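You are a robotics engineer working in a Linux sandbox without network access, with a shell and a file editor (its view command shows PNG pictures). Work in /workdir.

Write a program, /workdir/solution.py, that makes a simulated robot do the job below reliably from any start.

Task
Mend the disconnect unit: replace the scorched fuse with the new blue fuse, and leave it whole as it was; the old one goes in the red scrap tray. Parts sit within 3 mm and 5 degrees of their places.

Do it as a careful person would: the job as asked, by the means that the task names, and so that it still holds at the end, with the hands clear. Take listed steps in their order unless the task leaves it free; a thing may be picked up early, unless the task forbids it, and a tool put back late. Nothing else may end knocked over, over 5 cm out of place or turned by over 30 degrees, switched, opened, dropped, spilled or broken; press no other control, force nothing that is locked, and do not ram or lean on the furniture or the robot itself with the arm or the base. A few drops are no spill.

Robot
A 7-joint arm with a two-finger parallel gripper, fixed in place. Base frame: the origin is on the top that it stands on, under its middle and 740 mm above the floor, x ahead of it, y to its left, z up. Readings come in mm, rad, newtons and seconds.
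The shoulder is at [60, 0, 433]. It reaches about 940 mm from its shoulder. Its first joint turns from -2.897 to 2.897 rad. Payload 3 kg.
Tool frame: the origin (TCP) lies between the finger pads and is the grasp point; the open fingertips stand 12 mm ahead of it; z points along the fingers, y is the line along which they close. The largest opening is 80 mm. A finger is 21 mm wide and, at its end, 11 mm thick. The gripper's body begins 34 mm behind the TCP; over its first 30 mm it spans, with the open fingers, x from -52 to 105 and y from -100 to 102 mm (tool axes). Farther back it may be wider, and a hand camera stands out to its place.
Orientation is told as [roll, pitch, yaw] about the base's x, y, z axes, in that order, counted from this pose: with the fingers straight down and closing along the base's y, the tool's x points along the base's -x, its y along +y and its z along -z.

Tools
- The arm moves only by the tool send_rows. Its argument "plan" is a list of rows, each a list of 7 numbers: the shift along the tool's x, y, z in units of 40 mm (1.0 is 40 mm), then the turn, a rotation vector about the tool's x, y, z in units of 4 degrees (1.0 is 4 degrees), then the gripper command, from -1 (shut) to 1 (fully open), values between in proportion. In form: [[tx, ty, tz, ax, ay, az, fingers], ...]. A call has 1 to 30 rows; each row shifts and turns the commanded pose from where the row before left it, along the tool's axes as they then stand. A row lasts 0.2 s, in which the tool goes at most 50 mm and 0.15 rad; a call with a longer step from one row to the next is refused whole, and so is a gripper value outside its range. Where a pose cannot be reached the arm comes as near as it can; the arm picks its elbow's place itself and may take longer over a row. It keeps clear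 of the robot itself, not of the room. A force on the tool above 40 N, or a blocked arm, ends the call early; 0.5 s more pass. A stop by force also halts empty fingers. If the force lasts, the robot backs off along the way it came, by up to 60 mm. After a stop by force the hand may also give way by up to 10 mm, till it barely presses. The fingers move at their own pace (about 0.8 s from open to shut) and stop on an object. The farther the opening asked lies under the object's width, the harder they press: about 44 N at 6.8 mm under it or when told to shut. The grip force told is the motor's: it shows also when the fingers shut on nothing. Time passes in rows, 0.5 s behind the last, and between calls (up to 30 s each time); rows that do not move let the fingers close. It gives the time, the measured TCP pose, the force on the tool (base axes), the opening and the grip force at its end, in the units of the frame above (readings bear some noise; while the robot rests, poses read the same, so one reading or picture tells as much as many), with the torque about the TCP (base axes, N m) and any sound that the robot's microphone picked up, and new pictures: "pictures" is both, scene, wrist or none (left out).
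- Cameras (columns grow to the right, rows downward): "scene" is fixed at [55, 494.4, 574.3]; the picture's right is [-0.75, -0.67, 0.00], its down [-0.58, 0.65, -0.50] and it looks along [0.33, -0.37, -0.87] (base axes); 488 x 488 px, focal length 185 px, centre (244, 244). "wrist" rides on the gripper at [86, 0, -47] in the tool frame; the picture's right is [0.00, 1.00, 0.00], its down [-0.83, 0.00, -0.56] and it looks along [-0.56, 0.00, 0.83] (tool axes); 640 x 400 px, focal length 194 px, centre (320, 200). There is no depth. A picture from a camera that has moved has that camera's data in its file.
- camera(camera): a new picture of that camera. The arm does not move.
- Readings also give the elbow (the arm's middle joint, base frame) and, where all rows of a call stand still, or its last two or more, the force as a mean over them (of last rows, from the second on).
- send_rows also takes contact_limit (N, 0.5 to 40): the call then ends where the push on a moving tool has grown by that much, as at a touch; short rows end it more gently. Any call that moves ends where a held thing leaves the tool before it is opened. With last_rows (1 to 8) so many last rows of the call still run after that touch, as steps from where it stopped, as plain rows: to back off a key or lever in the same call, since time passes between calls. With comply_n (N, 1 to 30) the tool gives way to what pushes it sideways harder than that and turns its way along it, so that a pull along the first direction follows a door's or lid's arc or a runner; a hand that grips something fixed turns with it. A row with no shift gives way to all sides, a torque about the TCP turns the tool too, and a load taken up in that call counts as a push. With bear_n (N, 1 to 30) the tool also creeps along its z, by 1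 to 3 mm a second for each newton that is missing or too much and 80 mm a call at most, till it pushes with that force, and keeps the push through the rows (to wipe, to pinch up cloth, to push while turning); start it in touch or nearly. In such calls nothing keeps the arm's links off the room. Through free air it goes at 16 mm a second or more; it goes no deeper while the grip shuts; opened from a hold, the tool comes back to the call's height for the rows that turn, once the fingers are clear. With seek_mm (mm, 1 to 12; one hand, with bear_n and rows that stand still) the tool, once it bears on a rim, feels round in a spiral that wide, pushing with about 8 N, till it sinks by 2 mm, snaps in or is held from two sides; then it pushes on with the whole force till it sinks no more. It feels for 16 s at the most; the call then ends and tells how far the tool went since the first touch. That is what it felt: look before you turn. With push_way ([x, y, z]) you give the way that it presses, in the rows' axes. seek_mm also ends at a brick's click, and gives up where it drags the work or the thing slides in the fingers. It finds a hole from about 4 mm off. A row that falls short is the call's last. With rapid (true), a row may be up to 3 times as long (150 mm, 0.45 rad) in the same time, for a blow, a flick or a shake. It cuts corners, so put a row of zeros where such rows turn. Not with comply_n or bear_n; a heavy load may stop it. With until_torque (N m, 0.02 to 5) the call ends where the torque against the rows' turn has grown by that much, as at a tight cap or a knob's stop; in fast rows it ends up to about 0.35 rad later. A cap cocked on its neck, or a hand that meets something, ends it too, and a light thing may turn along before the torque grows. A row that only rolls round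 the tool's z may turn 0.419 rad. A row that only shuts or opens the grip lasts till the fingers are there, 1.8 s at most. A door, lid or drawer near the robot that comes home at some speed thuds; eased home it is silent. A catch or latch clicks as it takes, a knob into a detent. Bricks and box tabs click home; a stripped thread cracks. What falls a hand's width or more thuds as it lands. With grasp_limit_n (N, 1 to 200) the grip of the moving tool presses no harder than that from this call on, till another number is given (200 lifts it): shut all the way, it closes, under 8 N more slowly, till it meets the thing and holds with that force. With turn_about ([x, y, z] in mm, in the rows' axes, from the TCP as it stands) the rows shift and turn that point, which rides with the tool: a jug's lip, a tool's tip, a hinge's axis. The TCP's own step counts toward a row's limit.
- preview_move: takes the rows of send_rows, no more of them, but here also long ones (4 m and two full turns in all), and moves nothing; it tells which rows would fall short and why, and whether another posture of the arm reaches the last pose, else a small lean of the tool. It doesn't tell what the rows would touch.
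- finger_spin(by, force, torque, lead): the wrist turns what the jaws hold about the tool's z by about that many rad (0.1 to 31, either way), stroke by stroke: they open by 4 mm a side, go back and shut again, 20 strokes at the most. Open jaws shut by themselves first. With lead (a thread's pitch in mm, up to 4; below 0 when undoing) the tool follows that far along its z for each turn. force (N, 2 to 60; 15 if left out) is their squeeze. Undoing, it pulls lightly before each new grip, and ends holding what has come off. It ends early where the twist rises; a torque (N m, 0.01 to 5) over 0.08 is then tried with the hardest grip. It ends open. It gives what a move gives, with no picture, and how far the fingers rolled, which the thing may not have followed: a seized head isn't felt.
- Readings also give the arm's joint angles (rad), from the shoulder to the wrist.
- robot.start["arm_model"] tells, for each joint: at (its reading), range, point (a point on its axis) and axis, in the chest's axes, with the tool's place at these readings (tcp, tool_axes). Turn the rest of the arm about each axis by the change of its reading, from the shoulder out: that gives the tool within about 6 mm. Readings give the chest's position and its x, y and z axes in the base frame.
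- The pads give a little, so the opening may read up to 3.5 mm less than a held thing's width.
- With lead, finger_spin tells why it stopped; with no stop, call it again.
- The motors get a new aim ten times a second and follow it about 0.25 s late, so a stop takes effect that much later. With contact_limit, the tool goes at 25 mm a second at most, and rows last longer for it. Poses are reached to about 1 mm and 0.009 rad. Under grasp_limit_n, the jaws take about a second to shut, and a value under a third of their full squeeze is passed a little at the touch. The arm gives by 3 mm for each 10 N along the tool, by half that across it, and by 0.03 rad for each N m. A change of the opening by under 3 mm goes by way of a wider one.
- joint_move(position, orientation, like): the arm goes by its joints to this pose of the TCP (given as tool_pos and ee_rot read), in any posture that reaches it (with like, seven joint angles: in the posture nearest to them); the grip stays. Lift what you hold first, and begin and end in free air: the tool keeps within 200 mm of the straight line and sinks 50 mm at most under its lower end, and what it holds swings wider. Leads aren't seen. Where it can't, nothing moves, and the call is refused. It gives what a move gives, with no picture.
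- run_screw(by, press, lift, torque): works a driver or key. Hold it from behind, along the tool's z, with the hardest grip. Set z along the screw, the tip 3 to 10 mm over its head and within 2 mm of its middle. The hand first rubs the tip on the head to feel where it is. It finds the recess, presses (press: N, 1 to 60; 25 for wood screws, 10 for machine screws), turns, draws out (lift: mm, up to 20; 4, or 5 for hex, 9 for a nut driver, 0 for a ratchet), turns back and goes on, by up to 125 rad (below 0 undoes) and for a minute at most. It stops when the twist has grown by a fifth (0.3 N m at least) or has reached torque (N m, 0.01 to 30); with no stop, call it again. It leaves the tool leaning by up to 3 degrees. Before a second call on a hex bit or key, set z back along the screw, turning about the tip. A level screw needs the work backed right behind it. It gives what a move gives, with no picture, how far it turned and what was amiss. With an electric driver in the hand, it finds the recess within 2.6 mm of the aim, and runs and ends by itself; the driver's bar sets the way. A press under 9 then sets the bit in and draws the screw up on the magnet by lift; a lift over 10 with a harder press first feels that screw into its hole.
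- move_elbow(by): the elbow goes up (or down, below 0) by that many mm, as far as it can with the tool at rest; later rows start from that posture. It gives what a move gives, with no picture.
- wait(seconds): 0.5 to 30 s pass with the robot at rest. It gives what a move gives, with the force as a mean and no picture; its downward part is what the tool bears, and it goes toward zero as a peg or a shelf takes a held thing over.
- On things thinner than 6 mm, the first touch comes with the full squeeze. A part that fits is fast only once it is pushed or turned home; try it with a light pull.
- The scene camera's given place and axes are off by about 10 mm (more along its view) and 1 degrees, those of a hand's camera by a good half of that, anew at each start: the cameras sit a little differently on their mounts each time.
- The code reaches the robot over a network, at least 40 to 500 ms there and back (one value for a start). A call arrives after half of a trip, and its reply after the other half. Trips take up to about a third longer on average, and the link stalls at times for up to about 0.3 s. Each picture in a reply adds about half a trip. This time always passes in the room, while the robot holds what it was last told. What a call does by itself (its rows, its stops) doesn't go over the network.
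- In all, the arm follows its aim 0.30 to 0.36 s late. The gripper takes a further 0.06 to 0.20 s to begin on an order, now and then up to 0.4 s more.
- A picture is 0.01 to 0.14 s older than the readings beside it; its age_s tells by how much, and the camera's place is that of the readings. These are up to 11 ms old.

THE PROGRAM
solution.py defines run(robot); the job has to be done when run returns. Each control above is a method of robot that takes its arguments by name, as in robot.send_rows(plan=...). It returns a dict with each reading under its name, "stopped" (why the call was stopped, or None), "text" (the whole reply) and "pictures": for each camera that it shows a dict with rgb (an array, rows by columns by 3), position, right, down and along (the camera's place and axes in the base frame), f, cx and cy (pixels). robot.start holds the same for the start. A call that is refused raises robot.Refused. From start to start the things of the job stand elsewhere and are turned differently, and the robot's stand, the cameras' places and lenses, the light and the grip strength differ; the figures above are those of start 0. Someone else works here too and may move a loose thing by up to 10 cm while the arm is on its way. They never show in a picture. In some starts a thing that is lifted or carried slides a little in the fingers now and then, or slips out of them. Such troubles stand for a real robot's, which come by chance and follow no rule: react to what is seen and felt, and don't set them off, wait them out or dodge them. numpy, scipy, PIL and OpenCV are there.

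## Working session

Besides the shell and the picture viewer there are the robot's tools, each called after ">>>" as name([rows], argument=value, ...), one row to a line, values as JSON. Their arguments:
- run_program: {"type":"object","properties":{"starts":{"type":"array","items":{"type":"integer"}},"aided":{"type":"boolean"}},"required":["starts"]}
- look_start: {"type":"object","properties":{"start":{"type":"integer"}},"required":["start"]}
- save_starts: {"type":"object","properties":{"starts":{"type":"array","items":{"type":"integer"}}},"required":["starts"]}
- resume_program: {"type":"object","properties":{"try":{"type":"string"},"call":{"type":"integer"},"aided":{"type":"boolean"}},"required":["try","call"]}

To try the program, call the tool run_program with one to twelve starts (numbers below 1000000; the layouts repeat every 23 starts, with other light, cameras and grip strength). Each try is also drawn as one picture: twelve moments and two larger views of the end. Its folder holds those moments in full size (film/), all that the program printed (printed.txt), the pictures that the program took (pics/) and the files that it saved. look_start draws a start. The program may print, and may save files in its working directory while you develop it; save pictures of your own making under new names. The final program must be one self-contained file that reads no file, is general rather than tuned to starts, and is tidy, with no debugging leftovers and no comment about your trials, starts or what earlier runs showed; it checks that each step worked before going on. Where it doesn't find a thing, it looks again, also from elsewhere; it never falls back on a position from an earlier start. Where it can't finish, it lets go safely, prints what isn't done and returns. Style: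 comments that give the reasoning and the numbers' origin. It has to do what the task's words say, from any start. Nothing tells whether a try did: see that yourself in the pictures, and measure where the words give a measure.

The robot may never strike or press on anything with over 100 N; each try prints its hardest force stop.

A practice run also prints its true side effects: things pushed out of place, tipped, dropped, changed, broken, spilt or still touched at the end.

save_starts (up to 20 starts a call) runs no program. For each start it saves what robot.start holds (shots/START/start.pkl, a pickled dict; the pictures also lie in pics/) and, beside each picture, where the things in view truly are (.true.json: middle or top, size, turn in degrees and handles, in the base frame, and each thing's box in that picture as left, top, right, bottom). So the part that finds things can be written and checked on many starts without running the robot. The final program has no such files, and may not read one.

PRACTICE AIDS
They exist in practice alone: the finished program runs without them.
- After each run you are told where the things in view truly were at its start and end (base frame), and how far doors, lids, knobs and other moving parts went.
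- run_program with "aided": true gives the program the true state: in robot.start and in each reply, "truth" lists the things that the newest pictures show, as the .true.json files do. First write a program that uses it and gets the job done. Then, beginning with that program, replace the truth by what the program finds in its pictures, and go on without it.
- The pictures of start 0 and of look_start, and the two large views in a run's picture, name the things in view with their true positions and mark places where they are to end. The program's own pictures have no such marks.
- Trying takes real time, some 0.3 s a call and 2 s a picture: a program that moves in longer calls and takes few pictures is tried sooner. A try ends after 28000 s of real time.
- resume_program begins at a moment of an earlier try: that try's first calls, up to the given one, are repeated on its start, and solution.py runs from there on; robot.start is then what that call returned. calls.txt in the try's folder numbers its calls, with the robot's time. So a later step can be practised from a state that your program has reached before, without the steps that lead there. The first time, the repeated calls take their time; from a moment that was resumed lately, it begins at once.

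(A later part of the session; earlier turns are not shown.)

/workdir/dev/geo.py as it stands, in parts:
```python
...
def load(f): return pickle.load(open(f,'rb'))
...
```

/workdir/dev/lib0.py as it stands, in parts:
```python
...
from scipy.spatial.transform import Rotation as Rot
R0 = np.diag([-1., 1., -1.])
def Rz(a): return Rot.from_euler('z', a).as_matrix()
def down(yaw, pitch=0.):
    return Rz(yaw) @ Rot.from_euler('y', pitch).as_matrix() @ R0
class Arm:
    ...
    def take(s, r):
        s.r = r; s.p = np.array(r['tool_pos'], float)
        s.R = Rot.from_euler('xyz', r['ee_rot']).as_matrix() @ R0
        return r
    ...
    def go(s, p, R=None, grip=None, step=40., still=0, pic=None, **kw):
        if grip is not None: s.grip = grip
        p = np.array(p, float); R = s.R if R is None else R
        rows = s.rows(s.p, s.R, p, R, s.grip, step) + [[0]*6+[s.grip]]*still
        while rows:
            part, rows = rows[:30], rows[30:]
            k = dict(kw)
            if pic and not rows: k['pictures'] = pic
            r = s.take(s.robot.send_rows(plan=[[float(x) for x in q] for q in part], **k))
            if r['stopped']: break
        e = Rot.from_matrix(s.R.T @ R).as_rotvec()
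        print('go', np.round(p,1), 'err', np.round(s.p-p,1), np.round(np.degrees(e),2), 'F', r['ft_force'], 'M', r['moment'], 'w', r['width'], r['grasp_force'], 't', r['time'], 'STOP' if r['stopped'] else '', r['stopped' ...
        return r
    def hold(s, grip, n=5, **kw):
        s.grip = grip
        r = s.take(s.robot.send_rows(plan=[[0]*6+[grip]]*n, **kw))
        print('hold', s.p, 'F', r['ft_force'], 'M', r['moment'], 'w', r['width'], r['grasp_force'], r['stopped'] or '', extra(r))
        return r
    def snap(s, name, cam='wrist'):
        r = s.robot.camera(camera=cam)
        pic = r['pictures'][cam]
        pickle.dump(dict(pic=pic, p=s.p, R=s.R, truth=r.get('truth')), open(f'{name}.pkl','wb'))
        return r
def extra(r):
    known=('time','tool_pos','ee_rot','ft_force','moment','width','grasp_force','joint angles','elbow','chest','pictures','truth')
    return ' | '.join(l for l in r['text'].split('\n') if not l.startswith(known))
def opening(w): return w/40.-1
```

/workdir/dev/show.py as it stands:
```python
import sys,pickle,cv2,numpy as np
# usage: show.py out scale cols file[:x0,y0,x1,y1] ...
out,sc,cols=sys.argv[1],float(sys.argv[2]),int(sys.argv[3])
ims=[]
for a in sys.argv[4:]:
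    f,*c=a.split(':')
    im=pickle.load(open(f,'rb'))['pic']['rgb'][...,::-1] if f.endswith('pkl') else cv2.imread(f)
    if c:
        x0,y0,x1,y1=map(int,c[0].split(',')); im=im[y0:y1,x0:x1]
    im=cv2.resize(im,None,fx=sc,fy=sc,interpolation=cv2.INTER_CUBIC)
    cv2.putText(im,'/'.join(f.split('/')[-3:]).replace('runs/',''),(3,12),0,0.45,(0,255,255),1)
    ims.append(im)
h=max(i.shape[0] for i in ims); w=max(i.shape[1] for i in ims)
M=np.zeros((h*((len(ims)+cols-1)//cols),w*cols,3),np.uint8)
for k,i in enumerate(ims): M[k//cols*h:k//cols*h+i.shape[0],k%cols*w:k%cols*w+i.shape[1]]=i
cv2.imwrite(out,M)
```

View /workdir/my/a.png

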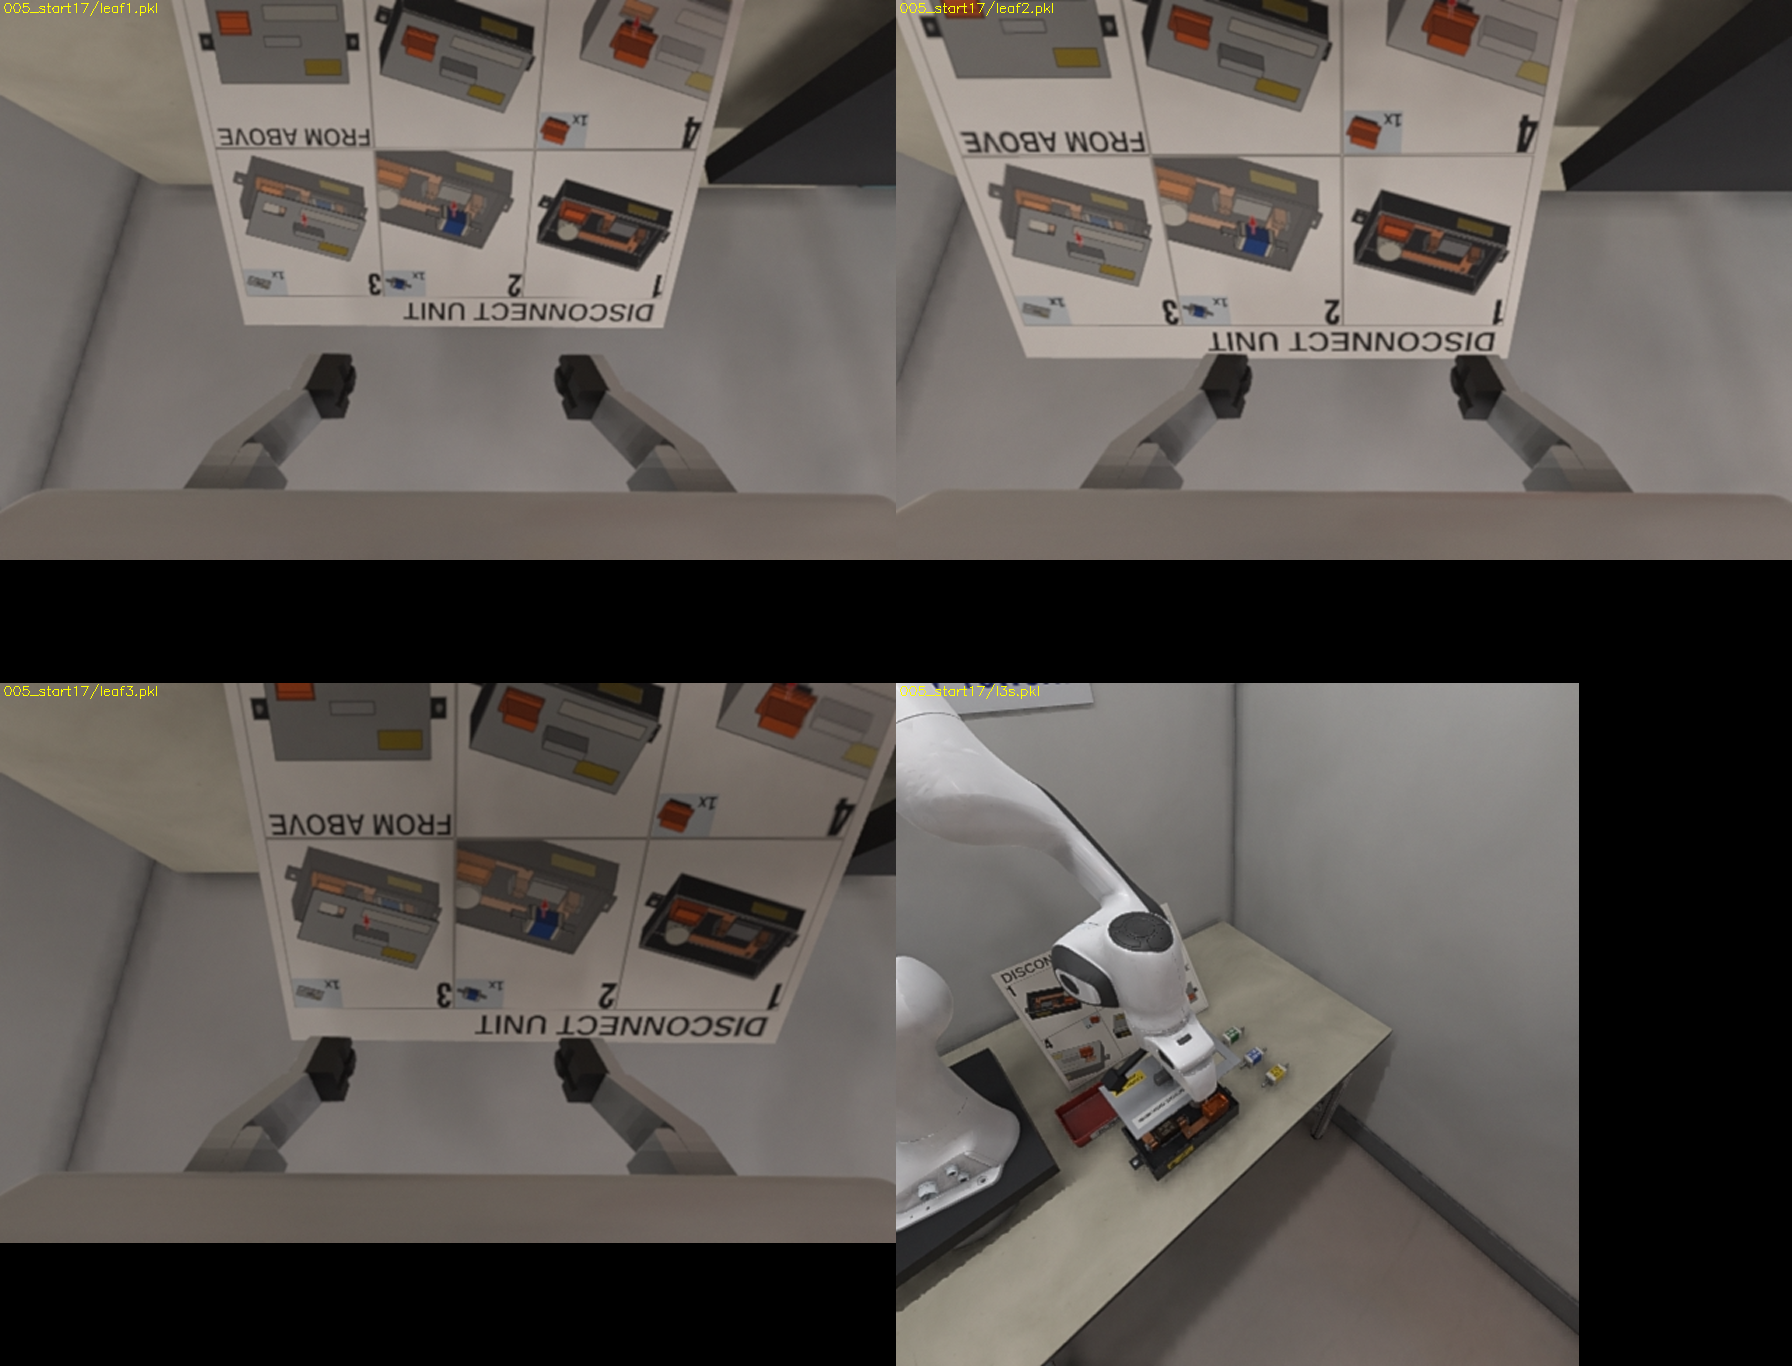

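View /workdir/my/b.png

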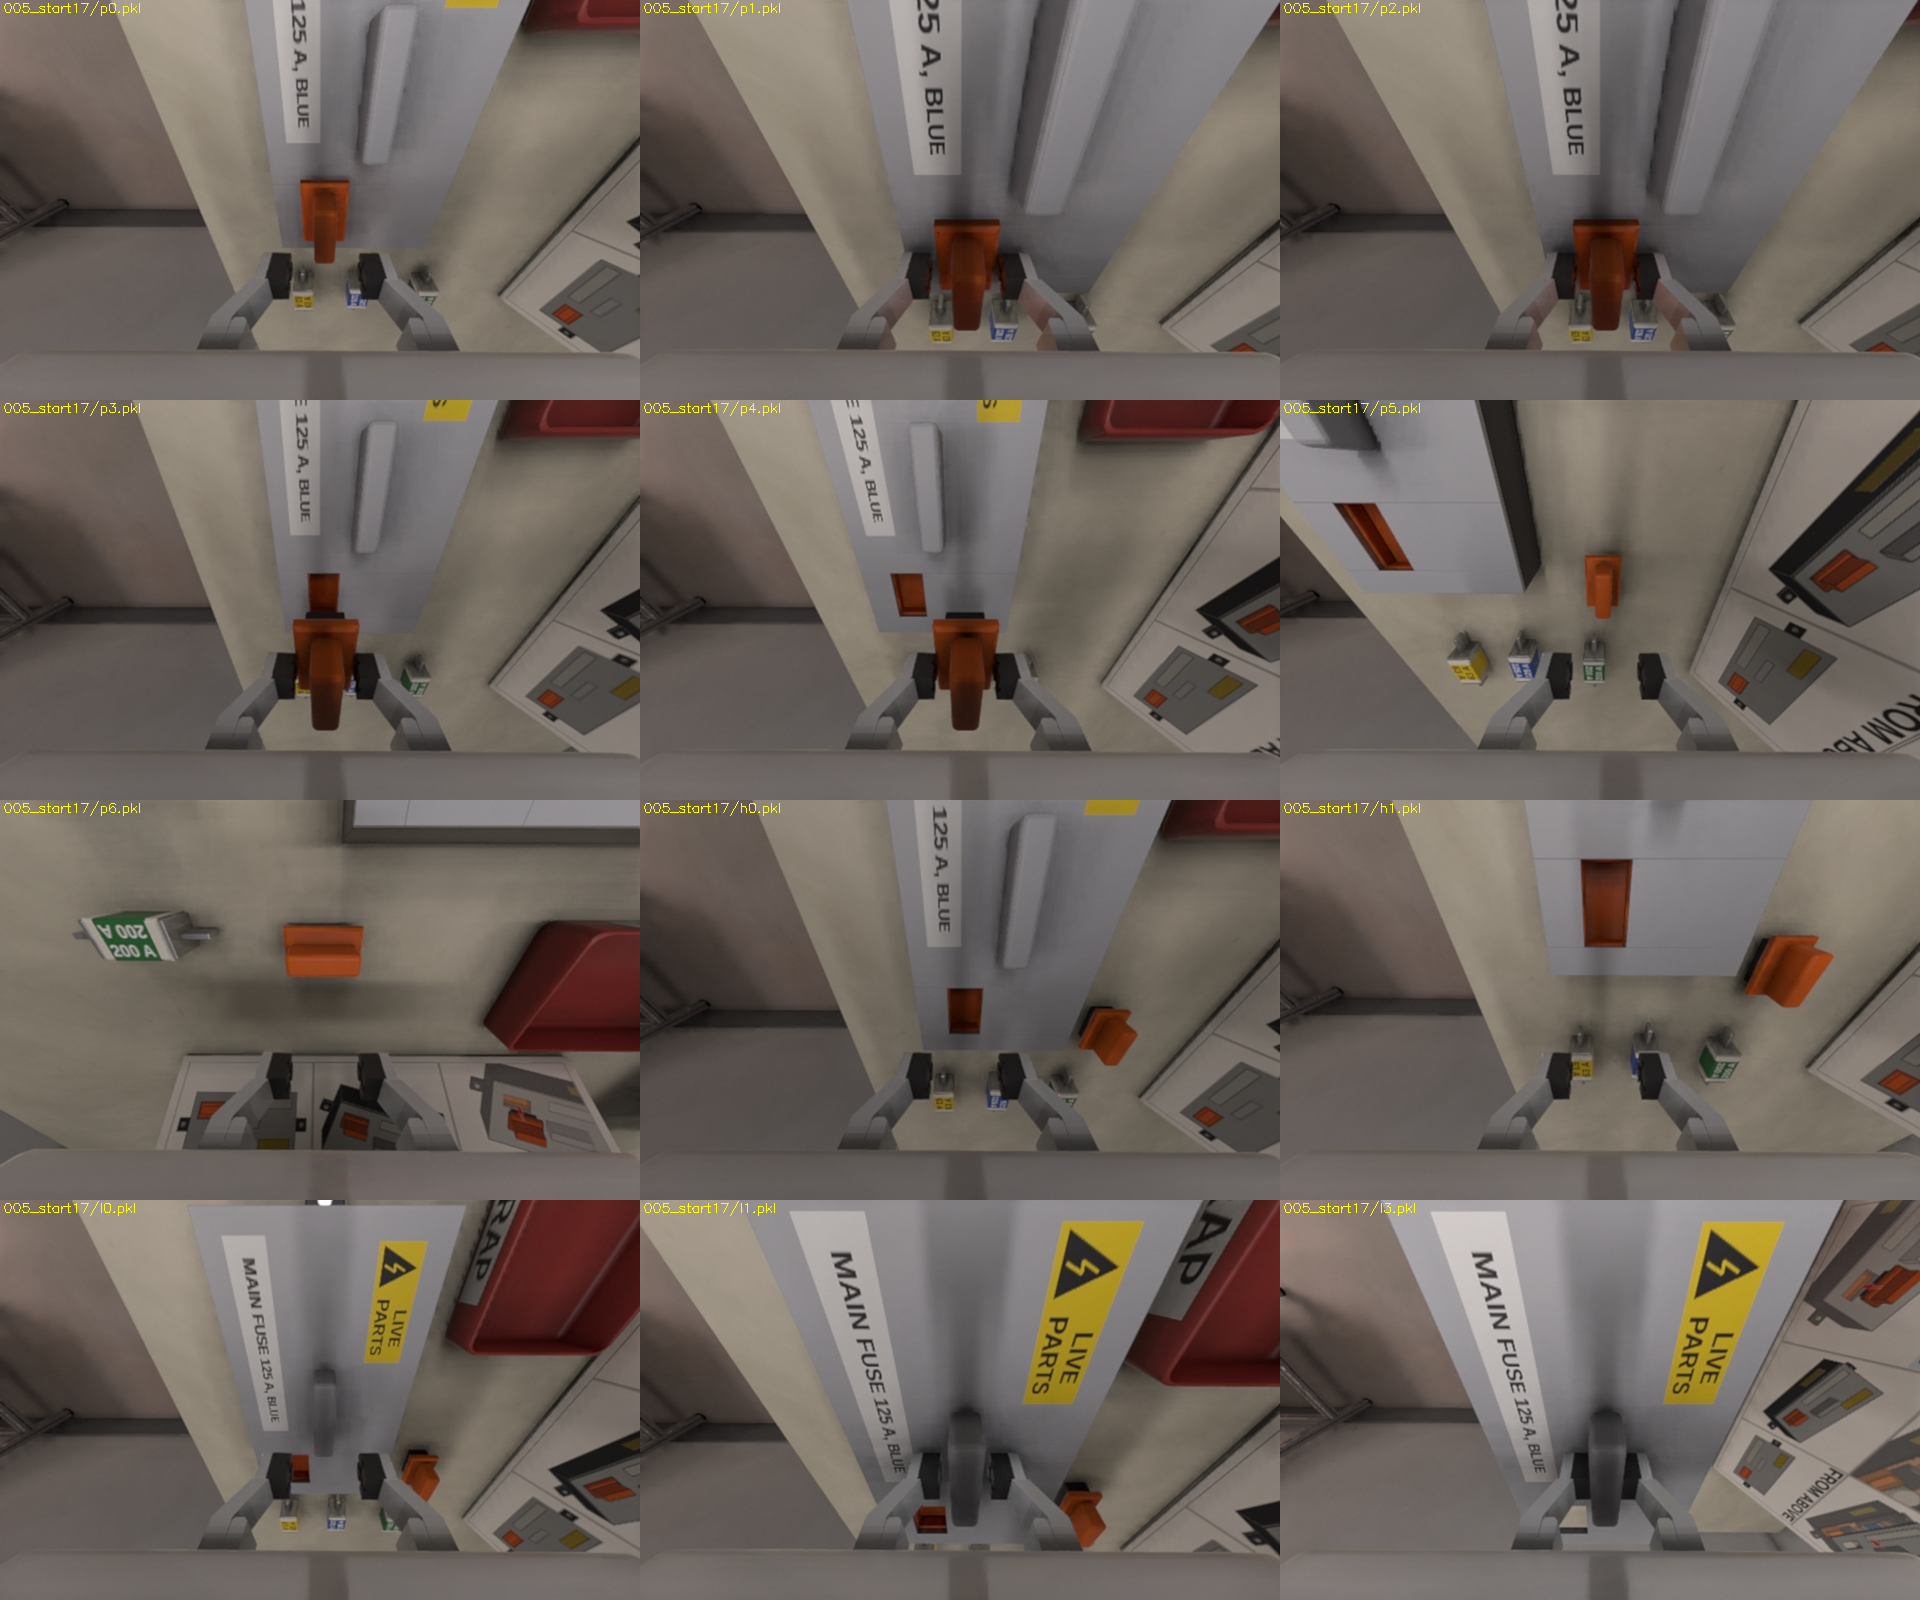

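```bash
cd /workdir; python3 - <<'EOF'
s=open('dev/lib0.py').read()
s=s.replace("R0 = np.diag","import builtins\nLOG=open('log.txt','w')\ndef print(*a):\n    builtins.print(*a,file=LOG,flush=True)\nR0 = np.diag")
s=s.replace("'chest','pictures','truth')","'chest','pictures','truth','joints allow','stops so far','stopped in')")
s=s.replace("r['stopped'] or '', extra","(r['stopped'] or '')[:90], extra")
s=s.replace("    def snap(s","""    def see(s, name, p, R=None, grip=None):
        r = s.go(p, R, grip, still=2, pic='wrist')
        pickle.dump(dict(pic=r['pictures']['wrist'], p=s.p, R=s.R, truth=r.get('truth'), r={k:v for k,v in r.items() if k!='pictures'}), open(f'{name}.pkl','wb'))
    def snap(s""")
open('dev/lib0.py','w').write(s)
EOF
cat > dev/e3.py <<'EOF'
def run(robot):
    a = Arm(robot)
    a.go([380, -180, 250], down(0))
    k=0
    for yaw,p in [(0,(420,-180,130)),(0,(380,-140,170)),(90,(380,-180,130)),(90,(380,-140,110)),(45,(400,-160,130)),(-45,(400,-200,130)),(-90,(380,-200,120)),(0,(440,-180,110))]:
        a.see(f'c{k}', p, down(np.radians(yaw))); k+=1
    a.go([440,-140,110], down(0), grip=-1, still=4)
    a.go([440,-140,75], down(0))
    a.go([440,-140,50], down(0), contact_limit=2); a.hold(-1,3)
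    a.go([440,-140,110], down(0))
    a.go([450,-205,110], down(0))
    a.go([450,-205,80], down(0), contact_limit=2); a.hold(-1,3)
    a.go([450,-205,120], down(0))
    a.go([450, -205, 110], down(0), grip=opening(30), still=3)
    a.go([450, -205, 70], down(0), still=2, contact_limit=2); a.hold(opening(30),3)
    a.go([450, -205, 78], down(0), still=2)
    a.hold(-1, 5); a.snap('p2')
    a.go([450, -205, 90], down(0), step=2); a.go([450, -205, 130], down(0))
    a.see('p3',[450, -205, 130], down(0))
    a.go([500, -60, 130], down(0))
    a.go([500, -60, 45], down(0))
    a.go([500, -60, 20], down(0), contact_limit=4)
    a.hold(opening(30), 4)
    a.go([500, -60, 120], down(0))
    a.see('l0',[380, -180, 110], down(0))
    a.go([380, -180, 70], down(0), still=2, contact_limit=8)
    a.hold(-1, 5); a.snap('l1')
    a.go([380, -180, 82], down(0), step=2); a.go([380, -180, 140], down(0))
    a.go([745, -150, 140], down(np.pi/2))
    a.go([745, -150, 40], down(np.pi/2))
    a.go([745, -150, 10], down(np.pi/2), contact_limit=4)
    a.hold(opening(40), 4)
    a.go([745, -150, 120], down(np.pi/2), grip=1)
    a.see('l2',[700, -150, 120], down(0))
    k=0
    for yaw,p in [(0,(420,-180,130)),(0,(400,-180,80)),(0,(480,-180,80)),(90,(340,-140,80)),(90,(420,-140,80)),(90,(340,-180,80)),(-90,(340,-180,80)),(0,(340,-180,80))]:
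        a.see(f'i{k}', p, down(np.radians(yaw))); k+=1
    a.see('i8',[340, -180, 80], down(0), grip=opening(44))
EOF
cat dev/lib0.py dev/e3.py > solution.py
```

```text
(no output)
```

>>> run_program(starts=[17], aided=true)

```text
start 17: the program ran to its end; ended at 121 s after 53 calls; force stops 1, the hardest at 40 N; side effects: none; picture: runs/006_start17/film.png
truly, at the start (base frame, mm): blue fuse middle [616.0, -157.0, 15.0], turned -1.0 degrees; grey lid middle [380.0, -180.0, 61.0], turned 0.0 degrees; orange service plug middle [450.0, -205.0, 63.0], turned 0.0 degrees; red scrap tray top [265.0, -28.0, 4.0], turned 0.0 degrees; leaflet middle [442.0, 159.0, 133.0], turned 0.0 degrees
truly, at the end (base frame, mm): blue fuse middle [616.0, -157.0, 15.0], turned -1.0 degrees; grey lid middle [745.0, -150.0, 17.0], turned 90.0 degrees; orange service plug middle [501.0, -61.0, 23.0], turned 0.0 degrees; scorched fuse middle [340.0, -180.0, 31.0], turned 0.0 degrees; red scrap tray top [265.0, -28.0, 4.0], turned 0.0 degrees; red scrap tray middle [265.0, -28.0, 18.0], turned 0.0 degrees; yellow fuse middle [620.0, -230.0, 15.0], turned 0.0 degrees; green fuse middle [620.0, -70.0, 15.0], turned 0.0 degrees; leaflet middle [442.0, 159.0, 133.0], turned 0.0 degrees
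```

```bash
cd /workdir; R=runs/006_start17; sed -n '10,42p' $R/log.txt | cut -c1-250;  python3 dev/show.py my/b.png 1.0 3 $R/i{0,1,2,3,4,5,6,7}.pkl $R/l2.pkl; python3 -c "
import sys;sys.path.insert(0,'dev')
from geo import *
for k in range(8):
    d=load('$R/c%d.pkl'%k); c=d['pic']; print(np.round(d['R'].T@(c['position']-d['p']),2), np.round(d['R'].T@c['along'],4),np.round(d['R'].T@c['right'],4), c['age_s'])
print(load('$R/i0.pkl')['truth'])
"
```

```text
go [ 440. -140.  110.] err [-0.9  0.   0.1] [ 0.11 -0.06 -0.  ] F [-0.3, 0.8, -0.1] M [0.04, 0.0, -0.01] w 0.0 24.7 t 29.9   mean force: [-0.13, 0.32, 0.14]
go [ 440. -140.   75.] err [0.6 0.1 0.8] [ 0.11 -0.17 -0.  ] F [-0.2, 0.9, -0.1] M [0.0, -0.01, 0.0] w 0.0 24.8 t 31.1   
go [ 440. -140.   50.] err [ 0.8  0.6 16.3] [-0.11  0.11 -0.  ] F [-0.4, -0.8, 0.4] M [-0.01, 0.02, -0.02] w 2.4 0.0 t 32.6 STOP stopped in row 1: the force on the tool passed its limit at 40 N (the readings are from af 
hold [ 440.8 -139.5   66.3] F [-0.3, 1.0, 0.6] M [0.02, 0.01, 0.01] w 0.0 0.2  mean force: [-0.16, 0.13, 0.51]
go [ 440. -140.  110.] err [-0.6  0.1 -0.9] [-0.11  0.11 -0.  ] F [0.0, 0.0, 0.8] M [-0.02, -0.02, 0.04] w 0.0 0.0 t 35.5   
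go [ 450. -205.  110.] err [-0.1 -0.8  0.6] [ 0.17 -0.4   0.11] F [-1.0, 0.8, -0.3] M [0.01, -0.02, -0.05] w 0.0 0.1 t 37.1   
go [ 450. -205.   80.] err [ 0.7 -0.7 17.9] [ 0.11 -0.23 -0.  ] F [0.0, -0.1, 0.8] M [-0.02, 0.03, 0.06] w 0.0 0.0 t 38.9 STOP stopped in row 1: the force on the tool changed by as much as was asked; the commanded pos 
hold [ 450.7 -205.7   97.9] F [0.5, -0.3, 0.7] M [0.02, -0.03, -0.02] w 0.0 0.0  mean force: [-0.24, -0.09, 0.56]
go [ 450. -205.  120.] err [-0.5  0.5  0.2] [-0.23  0.11 -0.  ] F [0.1, 0.2, 0.0] M [-0.01, 0.01, 0.02] w 0.0 0.1 t 41.7   
go [ 450. -205.  110.] err [-0.3  0.4  0.4] [0.52 0.11 0.  ] F [-0.3, 0.4, 0.0] M [0.02, -0.01, 0.01] w 29.9 0.0 t 43.5   mean force: [0.4, 0.13, -0.01]
go [ 450. -205.   70.] err [ 0.6 -0.4  3.1] [-0.17  0.11 -0.  ] F [0.5, 0.5, -0.2] M [0.03, 0.01, 0.01] w 30.1 0.7 t 46.3 STOP stopped in row 4: the force on the tool changed by as much as was asked; the commanded pos mean force: [-1.7, 1.93, 8.2]
hold [ 450.6 -205.6   73.4] F [0.0, 0.7, 1.1] M [0.04, 0.0, -0.02] w 30.1 0.2  mean force: [-0.14, 0.43, 0.3]
go [ 450. -205.   78.] err [ 0.1 -0.1  0.1] [-0.17  0.11 -0.  ] F [-0.5, 0.8, 0.0] M [-0.01, -0.03, 0.02] w 30.1 0.0 t 49.4   mean force: [-0.04, 0.02, 0.0]
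hold [ 450.1 -205.    78.2] F [0.4, -0.1, 0.2] M [0.0, 0.02, 0.0] w 13.3 33.7  mean force: [0.11, 0.32, 0.14]
go [ 450. -205.   90.] err [-0.1  0.   0. ] [ 0.11 -0.29  0.11] F [0.1, -0.8, -0.2] M [-0.05, -0.03, 0.02] w 13.3 33.8 t 54.5   heard: pop
go [ 450. -205.  130.] err [-0.8 -0.2 -0.4] [0. 0. 0.] F [-0.6, -0.1, -0.6] M [0.01, 0.02, 0.0] w 13.3 33.8 t 55.9   
go [ 450. -205.  130.] err [ 0.7 -0.3  0.6] [0.   0.11 0.  ] F [0.8, 0.1, 0.4] M [-0.03, -0.01, 0.0] w 13.3 33.8 t 57.5   mean force: [0.09, -0.15, -0.78]
go [500. -60. 130.] err [-0.4 -0.4  0.3] [0.06 0.11 0.  ] F [0.3, -0.7, -2.5] M [0.0, 0.01, -0.01] w 13.3 33.9 t 59.6   
go [500. -60.  45.] err [ 0.9  0.1 -0.2] [ 0.   -0.11  0.  ] F [0.2, -0.5, -1.0] M [-0.01, -0.02, 0.0] w 13.3 34.5 t 61.2   
go [500. -60.  20.] err [ 0.7 -0.7 18.5] [ 0.    0.   -0.06] F [1.0, -0.3, 1.2] M [-0.01, -0.02, 0.01] w 13.3 33.8 t 62.7 STOP stopped in row 1: the force on the tool changed by as much as was asked; the commanded pos 
hold [500.7 -60.6  38.5] F [-0.4, -0.2, 0.4] M [0.01, -0.01, -0.06] w 30.3 0.1  mean force: [0.02, -0.27, 0.1]
go [500. -60. 120.] err [-1.1  1.2 -0.5] [-0.11 -0.11 -0.06] F [0.5, -0.1, -0.1] M [0.01, -0.04, 0.01] w 30.3 0.1 t 66.3   
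go [ 380. -180.  110.] err [ 0.3 -0.4  0.5] [0.   0.11 0.11] F [0.0, 1.1, 0.1] M [0.01, -0.02, 0.01] w 30.3 0.0 t 68.7   mean force: [-0.47, -0.45, 0.2]
go [ 380. -180.   70.] err [ 0.2  0.7 -0.5] [0.   0.11 0.11] F [0.0, -0.2, 0.1] M [-0.01, -0.02, 0.02] w 30.3 0.1 t 71.9   mean force: [0.18, 0.23, -0.18]
hold [ 380.3 -179.8   69.5] F [1.4, -2.2, 0.4] M [-0.22, -0.35, 0.08] w 13.6 33.7  mean force: [-0.02, -2.7, 0.64]
go [ 380. -180.   82.] err [-0.2  0.2  0. ] [ 0.29 -0.29  0.11] F [-0.5, -0.2, -1.7] M [0.0, 0.01, -0.01] w 13.5 34.1 t 77.1   heard: pop
go [ 380. -180.  140.] err [-0.1  0.5 -0.2] [0.   0.   0.11] F [0.1, -0.4, -1.0] M [-0.02, 0.0, 0.01] w 13.5 34.2 t 78.5   
go [ 745. -150.  140.] err [-0.1 -3.1  0.9] [-0.17 -0.29 -0.5 ] F [-0.5, 0.2, -1.5] M [0.02, 0.05, -0.04] w 13.5 34.1 t 82.0   
go [ 745. -150.   40.] err [0.  0.  0.2] [0.   0.4  0.01] F [0.0, -0.3, -1.3] M [0.04, 0.0, -0.06] w 13.5 34.4 t 83.6   
go [ 745. -150.   10.] err [ 0.1  0.4 15.4] [-0.11  0.17  0.01] F [-0.4, -0.5, -0.9] M [0.02, -0.05, -0.02] w 13.5 33.9 t 85.5 STOP stopped in row 1: the force on the tool changed by as much as was asked; the commanded pos 
hold [ 745.1 -149.8   25.5] F [-0.8, 0.4, 0.2] M [0.01, 0.03, -0.04] w 39.6 0.0  mean force: [-0.12, 0.03, -0.15]
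go [ 745. -150.  120.] err [-0.2  0.6  0.1] [-0.11  0.17  0.01] F [0.3, -0.4, 0.4] M [-0.01, 0.04, 0.0] w 79.5 0.1 t 89.3   
go [ 700. -150.  120.] err [ 1.1 -0.1  0.5] [-0.   -0.11  0.46] F [0.2, 0.3, -0.3] M [0.02, -0.04, 0.01] w 79.5 0.0 t 93.3   mean force: [-0.17, 0.48, -0.25]
[ 86.3   0.5 -48.5] [-5.614e-01 -6.000e-04  8.275e-01] [4.0e-04 1.0e+00 1.1e-03] 0.039
[ 86.5   0.5 -48.4] [-0.5619  0.      0.8271] [9.e-04 1.e+00 7.e-04] 0.034
[ 85.45   0.71 -48.54] [-0.561   0.0013  0.8279] [ 1.1e-03  1.0e+00 -9.0e-04] 0.02
[ 85.29   0.77 -48.46] [-5.617e-01  7.000e-04  8.273e-01] [ 2.e-04  1.e+00 -8.e-04] 0.034
[ 85.82   0.87 -48.17] [-5.603e-01 -2.000e-04  8.283e-01] [4.e-04 1.e+00 5.e-04] 0.019
[ 86.74  -0.2  -48.37] [-0.5623 -0.0012  0.8269] [9.0e-04 1.0e+00 1.9e-03] 0.029
[ 85.9   -0.61 -48.27] [-5.622e-01  6.000e-04  8.269e-01] [1.2e-03 1.0e+00 1.0e-04] 0.024
[ 86.55   0.3  -48.11] [-5.601e-01 -2.000e-04  8.283e-01] [1.1e-03 1.0e+00 8.0e-04] 0.02
[{'name': 'blue fuse', 'centre': [616.0, -157.0, 15.0], 'size': [90.0, 26.0, 30.0], 'yaw': -1.0, 'tilt': 0, 'foot_top_z': [0.0, 30.0]}, {'name': 'grey lid', 'centre': [745.0, -150.0, 17.0], 'size': [220.0, 120.0, 34.0], 'yaw': 90.0, 'tilt': 0, 'foot_top_z': [0.0, 34.0]}, {'name': 'orange service plug', 'centre': [501.0, -61.0, 23.0], 'size': [52.0, 32.0, 46.0], 'yaw': 0.0, 'tilt': 0, 'foot_top_z': [0.0, 46.0]}, {'name': 'scorched fuse', 'centre': [340.0, -180.0, 31.0], 'size': [90.0, 26.0, 30.0], 'yaw': 0.0, 'tilt': 0, 'foot_top_z': [16.0, 46.0]}, {'name': 'red scrap tray', 'top': [265.0, -28.0, 4.0], 'size': [150.0, 90.0], 'yaw': 0.0}, {'name': 'yellow fuse', 'centre': [620.0, -230.0, 15.0], 'size': [90.0, 26.0, 30.0], 'yaw': 0.0, 'tilt': 0, 'foot_top_z': [0.0, 30.0]}, {'name': 'red scrap tray', 'centre': [265.0, -28.0, 18.0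], 'size': [160.0, 100.0, 35.0], 'yaw': 0.0, 'tilt': 0, 'foot_top_z': [0.0, 35.0]}, {'name': 'green fuse', 'centre': [620.0, -70.0, 15.0], 'size': [90.0, 26.0, 30.0], 'yaw': 0.0, 'tilt': 0, 'foot_top_z': [0.0, 30.0]}, {'name': 'leaflet', 'centre': [442.0, 159.0, 133.0], 'size': [420.0, 193.0, 265.0], 'yaw': 0.0, 'tilt': 0, 'foot_top_z': [0.0, 265.0]}]
```

View /workdir/my/b.png

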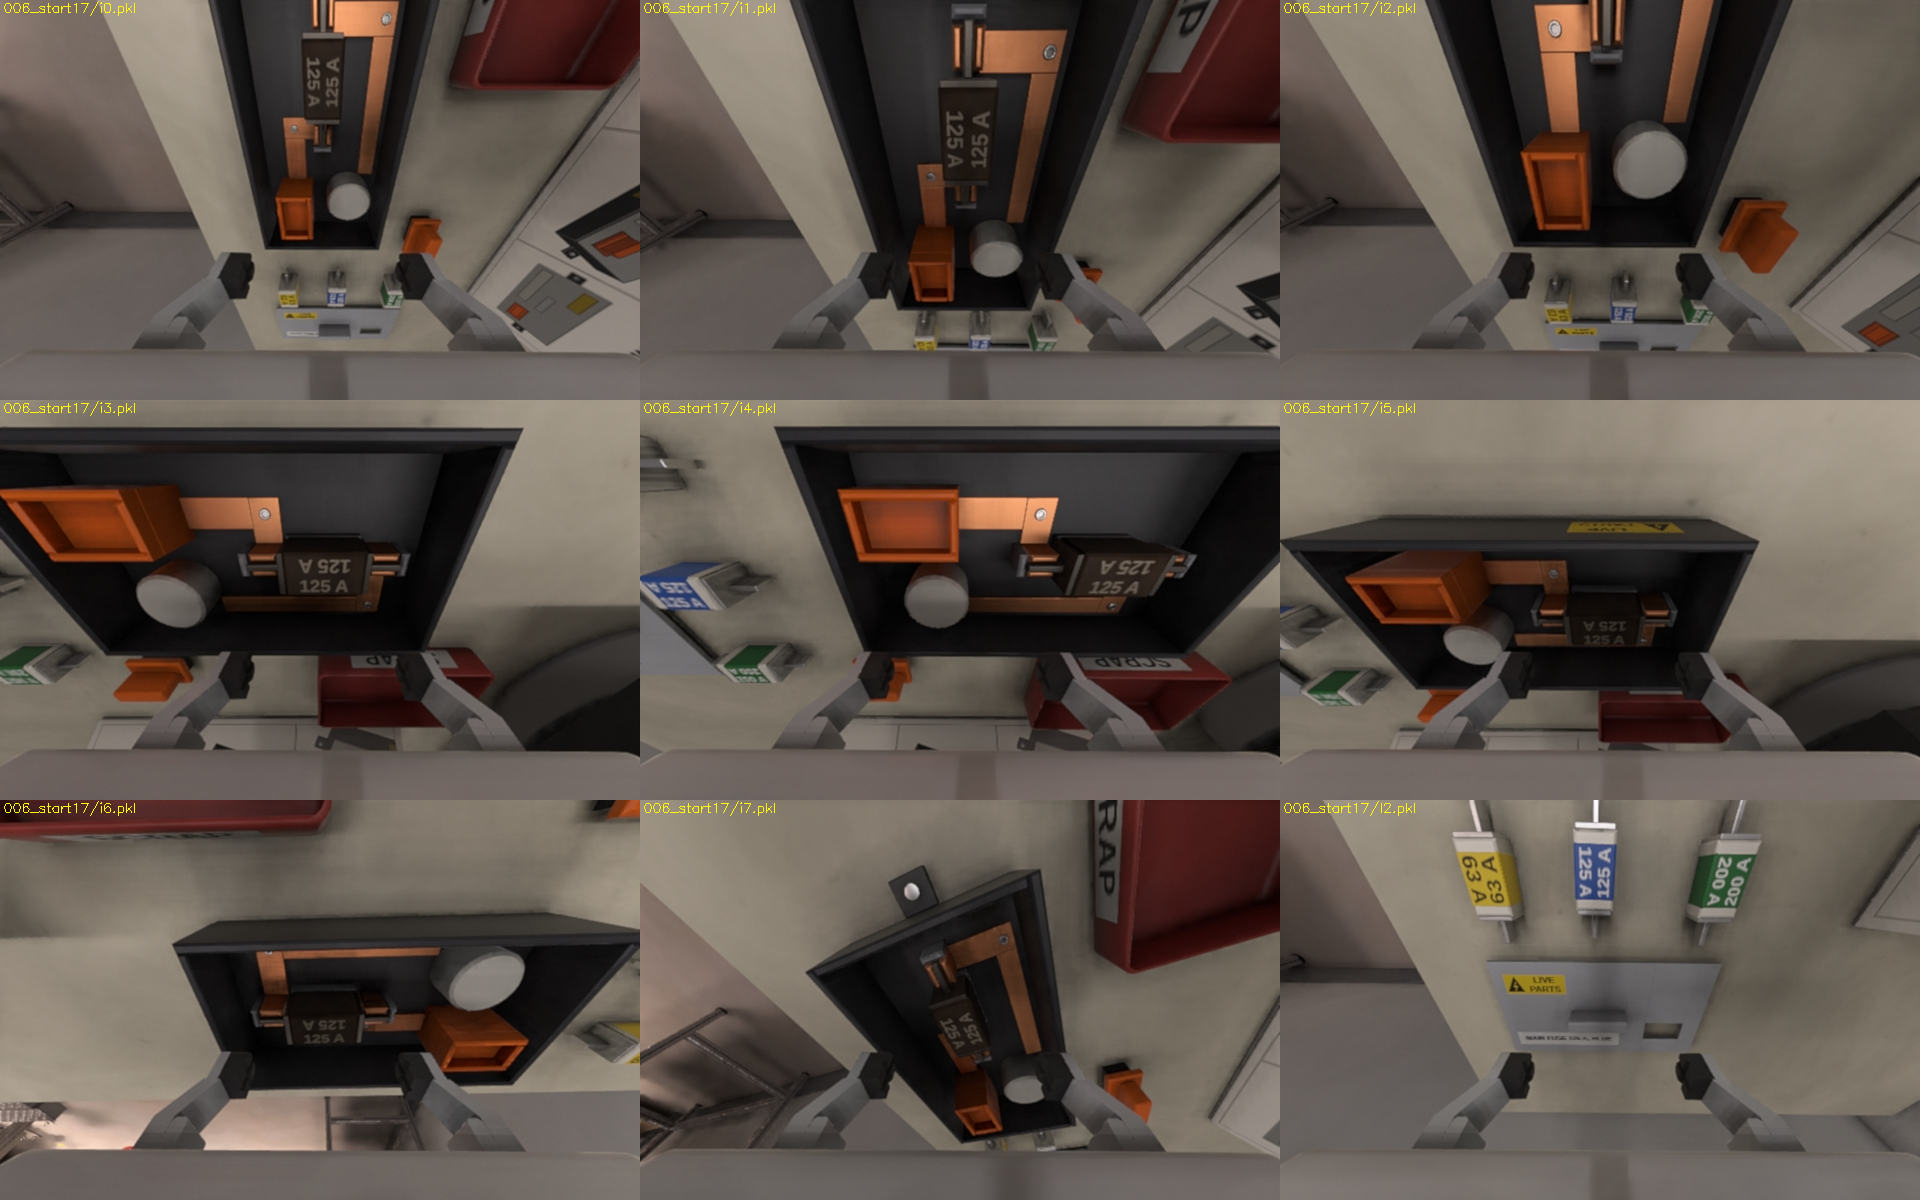

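```bash
cd /workdir; R=runs/006_start17; tail -4 $R/log.txt | cut -c1-450; python3 -c "
import sys;sys.path.insert(0,'dev')
from geo import *
for k in (5,6,7,8):
    d=load('$R/i%d.pkl'%k); print(d['r']['joint angles'], d['r']['elbow'],d['r']['ee_rot'])
print(load('$R/i7.pkl')['r']['text'])
"; tail -3 $R/calls.txt
cat > dev/e4.py <<'EOF'
def run(robot):
    a = Arm(robot); a.grip=opening(44)
    a.go([340, -180, 80], down(0), still=2)
    a.go([340, -180, 36], down(0), still=2, step=4, contact_limit=4)
    a.hold(-1, 5); a.snap('g0')
    for z in (38,40,42,44,46,50,60): a.go([340, -180, z], down(0), step=1.5, still=2)
    a.go([340, -180, 120], down(0)); a.snap('g1')
    a.go([265, -28, 120], down(0))
    a.go([265, -28, 50], down(0)); a.snap('g2')
    a.go([265, -28, 15], down(0), step=3, contact_limit=3)
    a.hold(opening(44), 4)
    a.go([265, -28, 120], down(0))
    a.see('j0',[400,-180,80], down(0))
    a.see('j1',[340,-140,80], down(np.pi/2))
    a.see('j2',[340,-200,75], down(np.pi/2))
    a.go([340,-200,120], down(np.pi/2))
    a.see('b0',[616,-157,80], down(np.radians(-1)))
    a.go([616,-157,20], down(np.radians(-1)), step=5, still=2, contact_limit=4)
    a.hold(-1, 5); a.snap('b1')
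    a.go([616,-157,120], down(0))
    a.see('b2',[340,-180,120], down(0))
    a.see('b3',[340,-180,65], down(0))
    for z in (55,50,47,44,42,40,38,37,36,35,34,33): a.go([340, -180, z], down(0), step=1.5, still=2)
    a.hold(opening(44), 4)
    a.see('b4',[340,-180,100], down(0))
EOF
cat dev/lib0.py dev/e4.py > solution.py
```

```text
go [ 340. -180.   80.] err [ 0.1  0.3 -0.7] [0.11 0.23 0.13] F [-0.2, -0.2, -0.6] M [0.01, 0.04, -0.01] w 79.5 0.0 t 108.8   mean force: [-0.39, 0.0, 0.15]
go [ 340. -180.   80.] err [-0.3 -0.2  0.2] [ 0.68  0.41 -1.27] F [0.2, 0.5, 0.1] M [-0.01, -0.01, 0.02] w 79.5 0.0 t 115.8   mean force: [-0.26, 0.42, -0.12]
go [ 340. -180.   80.] err [1.1 1.2 0.5] [ -0.32  -0.47 -21.71] F [-0.2, 0.5, 0.0] M [0.01, -0.01, 0.01] w 79.5 0.1 t 119.2   out of reach, approached as far as the arm can: row 11 (row 11: joint 5, 7 at its end (1 is at the shoulder); short by 2.0 mm and 0.14 rad)
go [ 340. -180.   80.] err [2.5 2.8 0.4] [ -0.68  -0.77 -20.91] F [0.4, -0.1, -0.6] M [-0.01, -0.01, 0.01] w 43.6 0.0 t 120.5   out of reach, approached as far as the arm can: row 1 (row 1: joint 5, 7 at its end (1 is at the shoulder); short by 2.0 mm and 0.122 rad)
[-0.578, 0.466, -0.002, 2.812, -0.023, -0.134, -2.128] [241.8, -118.4, 677.9] [0.002, -0.004, 1.573]
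[-0.387, 0.597, -0.394, 2.473, -1.967, -0.239, -3.428] [271.4, -119.9, 651.0] [0.012, -0.007, -1.593]
[-0.49, 0.625, -0.138, 2.293, -2.838, -0.244, -3.662] [277.6, -129.0, 641.8] [-0.007, 0.007, -0.379]
[-0.466, 0.627, -0.15, 2.29, -2.841, -0.246, -3.656] [279.8, -127.4, 640.9] [-0.014, 0.011, -0.365]
time: 119.2
tool_pos: [341.1, -178.8, 80.5]
ee_rot: [-0.007, 0.007, -0.379]
ft_force: [-0.2, 0.5, 0.0]
moment: [0.01, -0.01, 0.01]
width: 79.5
grasp_force: 0.1
joint angles: [-0.49, 0.625, -0.138, 2.293, -2.838, -0.244, -3.662]
elbow: [277.6, -129.0, 641.8]
out of reach, approached as far as the arm can: row 11 (row 11: joint 5, 7 at its end (1 is at the shoulder); short by 2.0 mm and 0.14 rad)
joints allow a turn about the tool's z of: [6.283, 0.0]
chest position: [0.1, -0.1, 433.1]
chest axes: [[1.0, 0.0, 0.0], [0.0, 1.0, 0.0], [0.0, 0.0, 1.0]]
stops so far: 1, the hardest at 40 N
51 115.8 s send_rows
52 119.2 s send_rows
53 120.5 s send_rows
```

>>> resume_program(try="006_start17", call=53, aided=true)

```text
start 17: the program ran to its end; ended at 247 s after 45 calls; force stops 2, the hardest at 59 N; side effects: du housing is still touched; picture: runs/007_start17/film.png
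truly, at the start (base frame, mm): blue fuse middle [616.0, -157.0, 15.0], turned -1.0 degrees; grey lid middle [380.0, -180.0, 61.0], turned 0.0 degrees; orange service plug middle [450.0, -205.0, 63.0], turned 0.0 degrees; red scrap tray top [265.0, -28.0, 4.0], turned 0.0 degrees; leaflet middle [442.0, 159.0, 133.0], turned 0.0 degrees
truly, at the end (base frame, mm): blue fuse middle [616.0, -157.0, 15.0], turned -1.0 degrees; grey lid middle [746.0, -151.0, 17.0], turned 90.0 degrees; orange service plug middle [501.0, -60.0, 23.0], turned 0.0 degrees; scorched fuse middle [340.0, -180.0, 32.0], turned 0.0 degrees; red scrap tray top [265.0, -28.0, 4.0], turned 0.0 degrees; red scrap tray middle [265.0, -28.0, 18.0], turned 0.0 degrees; yellow fuse middle [620.0, -230.0, 15.0], turned 0.0 degrees; green fuse middle [620.0, -70.0, 15.0], turned 0.0 degrees; leaflet middle [442.0, 159.0, 133.0], turned 0.0 degrees
```

```bash
cd /workdir; cat >> dev/lib0.py <<'EOF'
def posture(p, yaw):
    """planar posture, tool straight down"""
    dx, dy = p[0]-60., p[1]
    q1 = np.arctan2(dy, dx); r = np.hypot(dx, dy)-88.; h = p[2]+207.-433.
    a, b = np.hypot(316., 82.5), np.hypot(384., 82.5)
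    d = min(np.hypot(r, h), a+b-1)
    up = np.arctan2(r, h) - np.arccos((a*a+d*d-b*b)/(2*a*d))
    fo = up + np.pi - np.arccos((a*a+b*b-d*d)/(2*a*b))
    q2 = up - np.arctan2(82.5, 316.)
    f = fo + np.arctan2(82.5, 384.)
    return np.array([q1, q2, 0., f-q2, 0., np.pi-f, q1-yaw])
def jm(a, p, yaw):
    q = posture(p, yaw)
    r = a.take(a.robot.joint_move(position=[float(x) for x in p], orientation=[0.,0.,float(yaw)], like=[float(x) for x in q]))
    print('jm', p, 'err', np.round(a.p-p,1), r['ee_rot'], np.round(q,3), r['joint angles'], r['time'], r['stopped'], extra(r))
EOF
python3 - <<'EOF'
import os; os.chdir('/tmp')
exec(open('/workdir/dev/lib0.py').read())
import builtins
builtins.print(posture([364.3,315.6,302.2],0), posture([340,-180,80],np.pi/2))
EOF
sed -i 's/a.go(\[340, -180, 80\], down(0), still=2)/jm(a,[340,-180,150],0); a.go([340, -180, 80], down(0), still=2)/; s/a.see(.j1.,/jm(a,[340,-140,80],np.pi\/2); &/; s/a.go(\[340,-200,120\], down(np.pi\/2))/&; jm(a,[616,-157,120],0)/' dev/e4.py; cat dev/lib0.py dev/e4.py > solution.py
```

```text
[ 0.80362489 -0.11643127  0.          2.57976571  0.          0.67825822
  0.80362489] [-0.57133748  0.4641197   0.          2.8135609   0.         -0.13608795
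 -2.14213381]
```

>>> resume_program(try="006_start17", call=49, aided=true)

```text
start 17: the program ran to its end; ended at 201 s after 47 calls; force stops 0; side effects: none; picture: runs/008_start17/film.png
truly, at the start (base frame, mm): blue fuse middle [616.0, -157.0, 15.0], turned -1.0 degrees; grey lid middle [380.0, -180.0, 61.0], turned 0.0 degrees; orange service plug middle [450.0, -205.0, 63.0], turned 0.0 degrees; red scrap tray top [265.0, -28.0, 4.0], turned 0.0 degrees; leaflet middle [442.0, 159.0, 133.0], turned 0.0 degrees
truly, at the end (base frame, mm): blue fuse middle [340.0, -180.0, 31.0], turned 0.0 degrees; grey lid middle [746.0, -151.0, 17.0], turned 90.0 degrees; orange service plug middle [501.0, -60.0, 23.0], turned 0.0 degrees; scorched fuse middle [268.0, -42.0, 19.0], turned 0.0 degrees; red scrap tray top [265.0, -28.0, 4.0], turned 0.0 degrees; red scrap tray middle [265.0, -28.0, 18.0], turned 0.0 degrees; yellow fuse middle [620.0, -230.0, 15.0], turned 0.0 degrees; green fuse middle [620.0, -70.0, 15.0], turned 0.0 degrees; leaflet middle [442.0, 159.0, 133.0], turned 0.0 degrees
```

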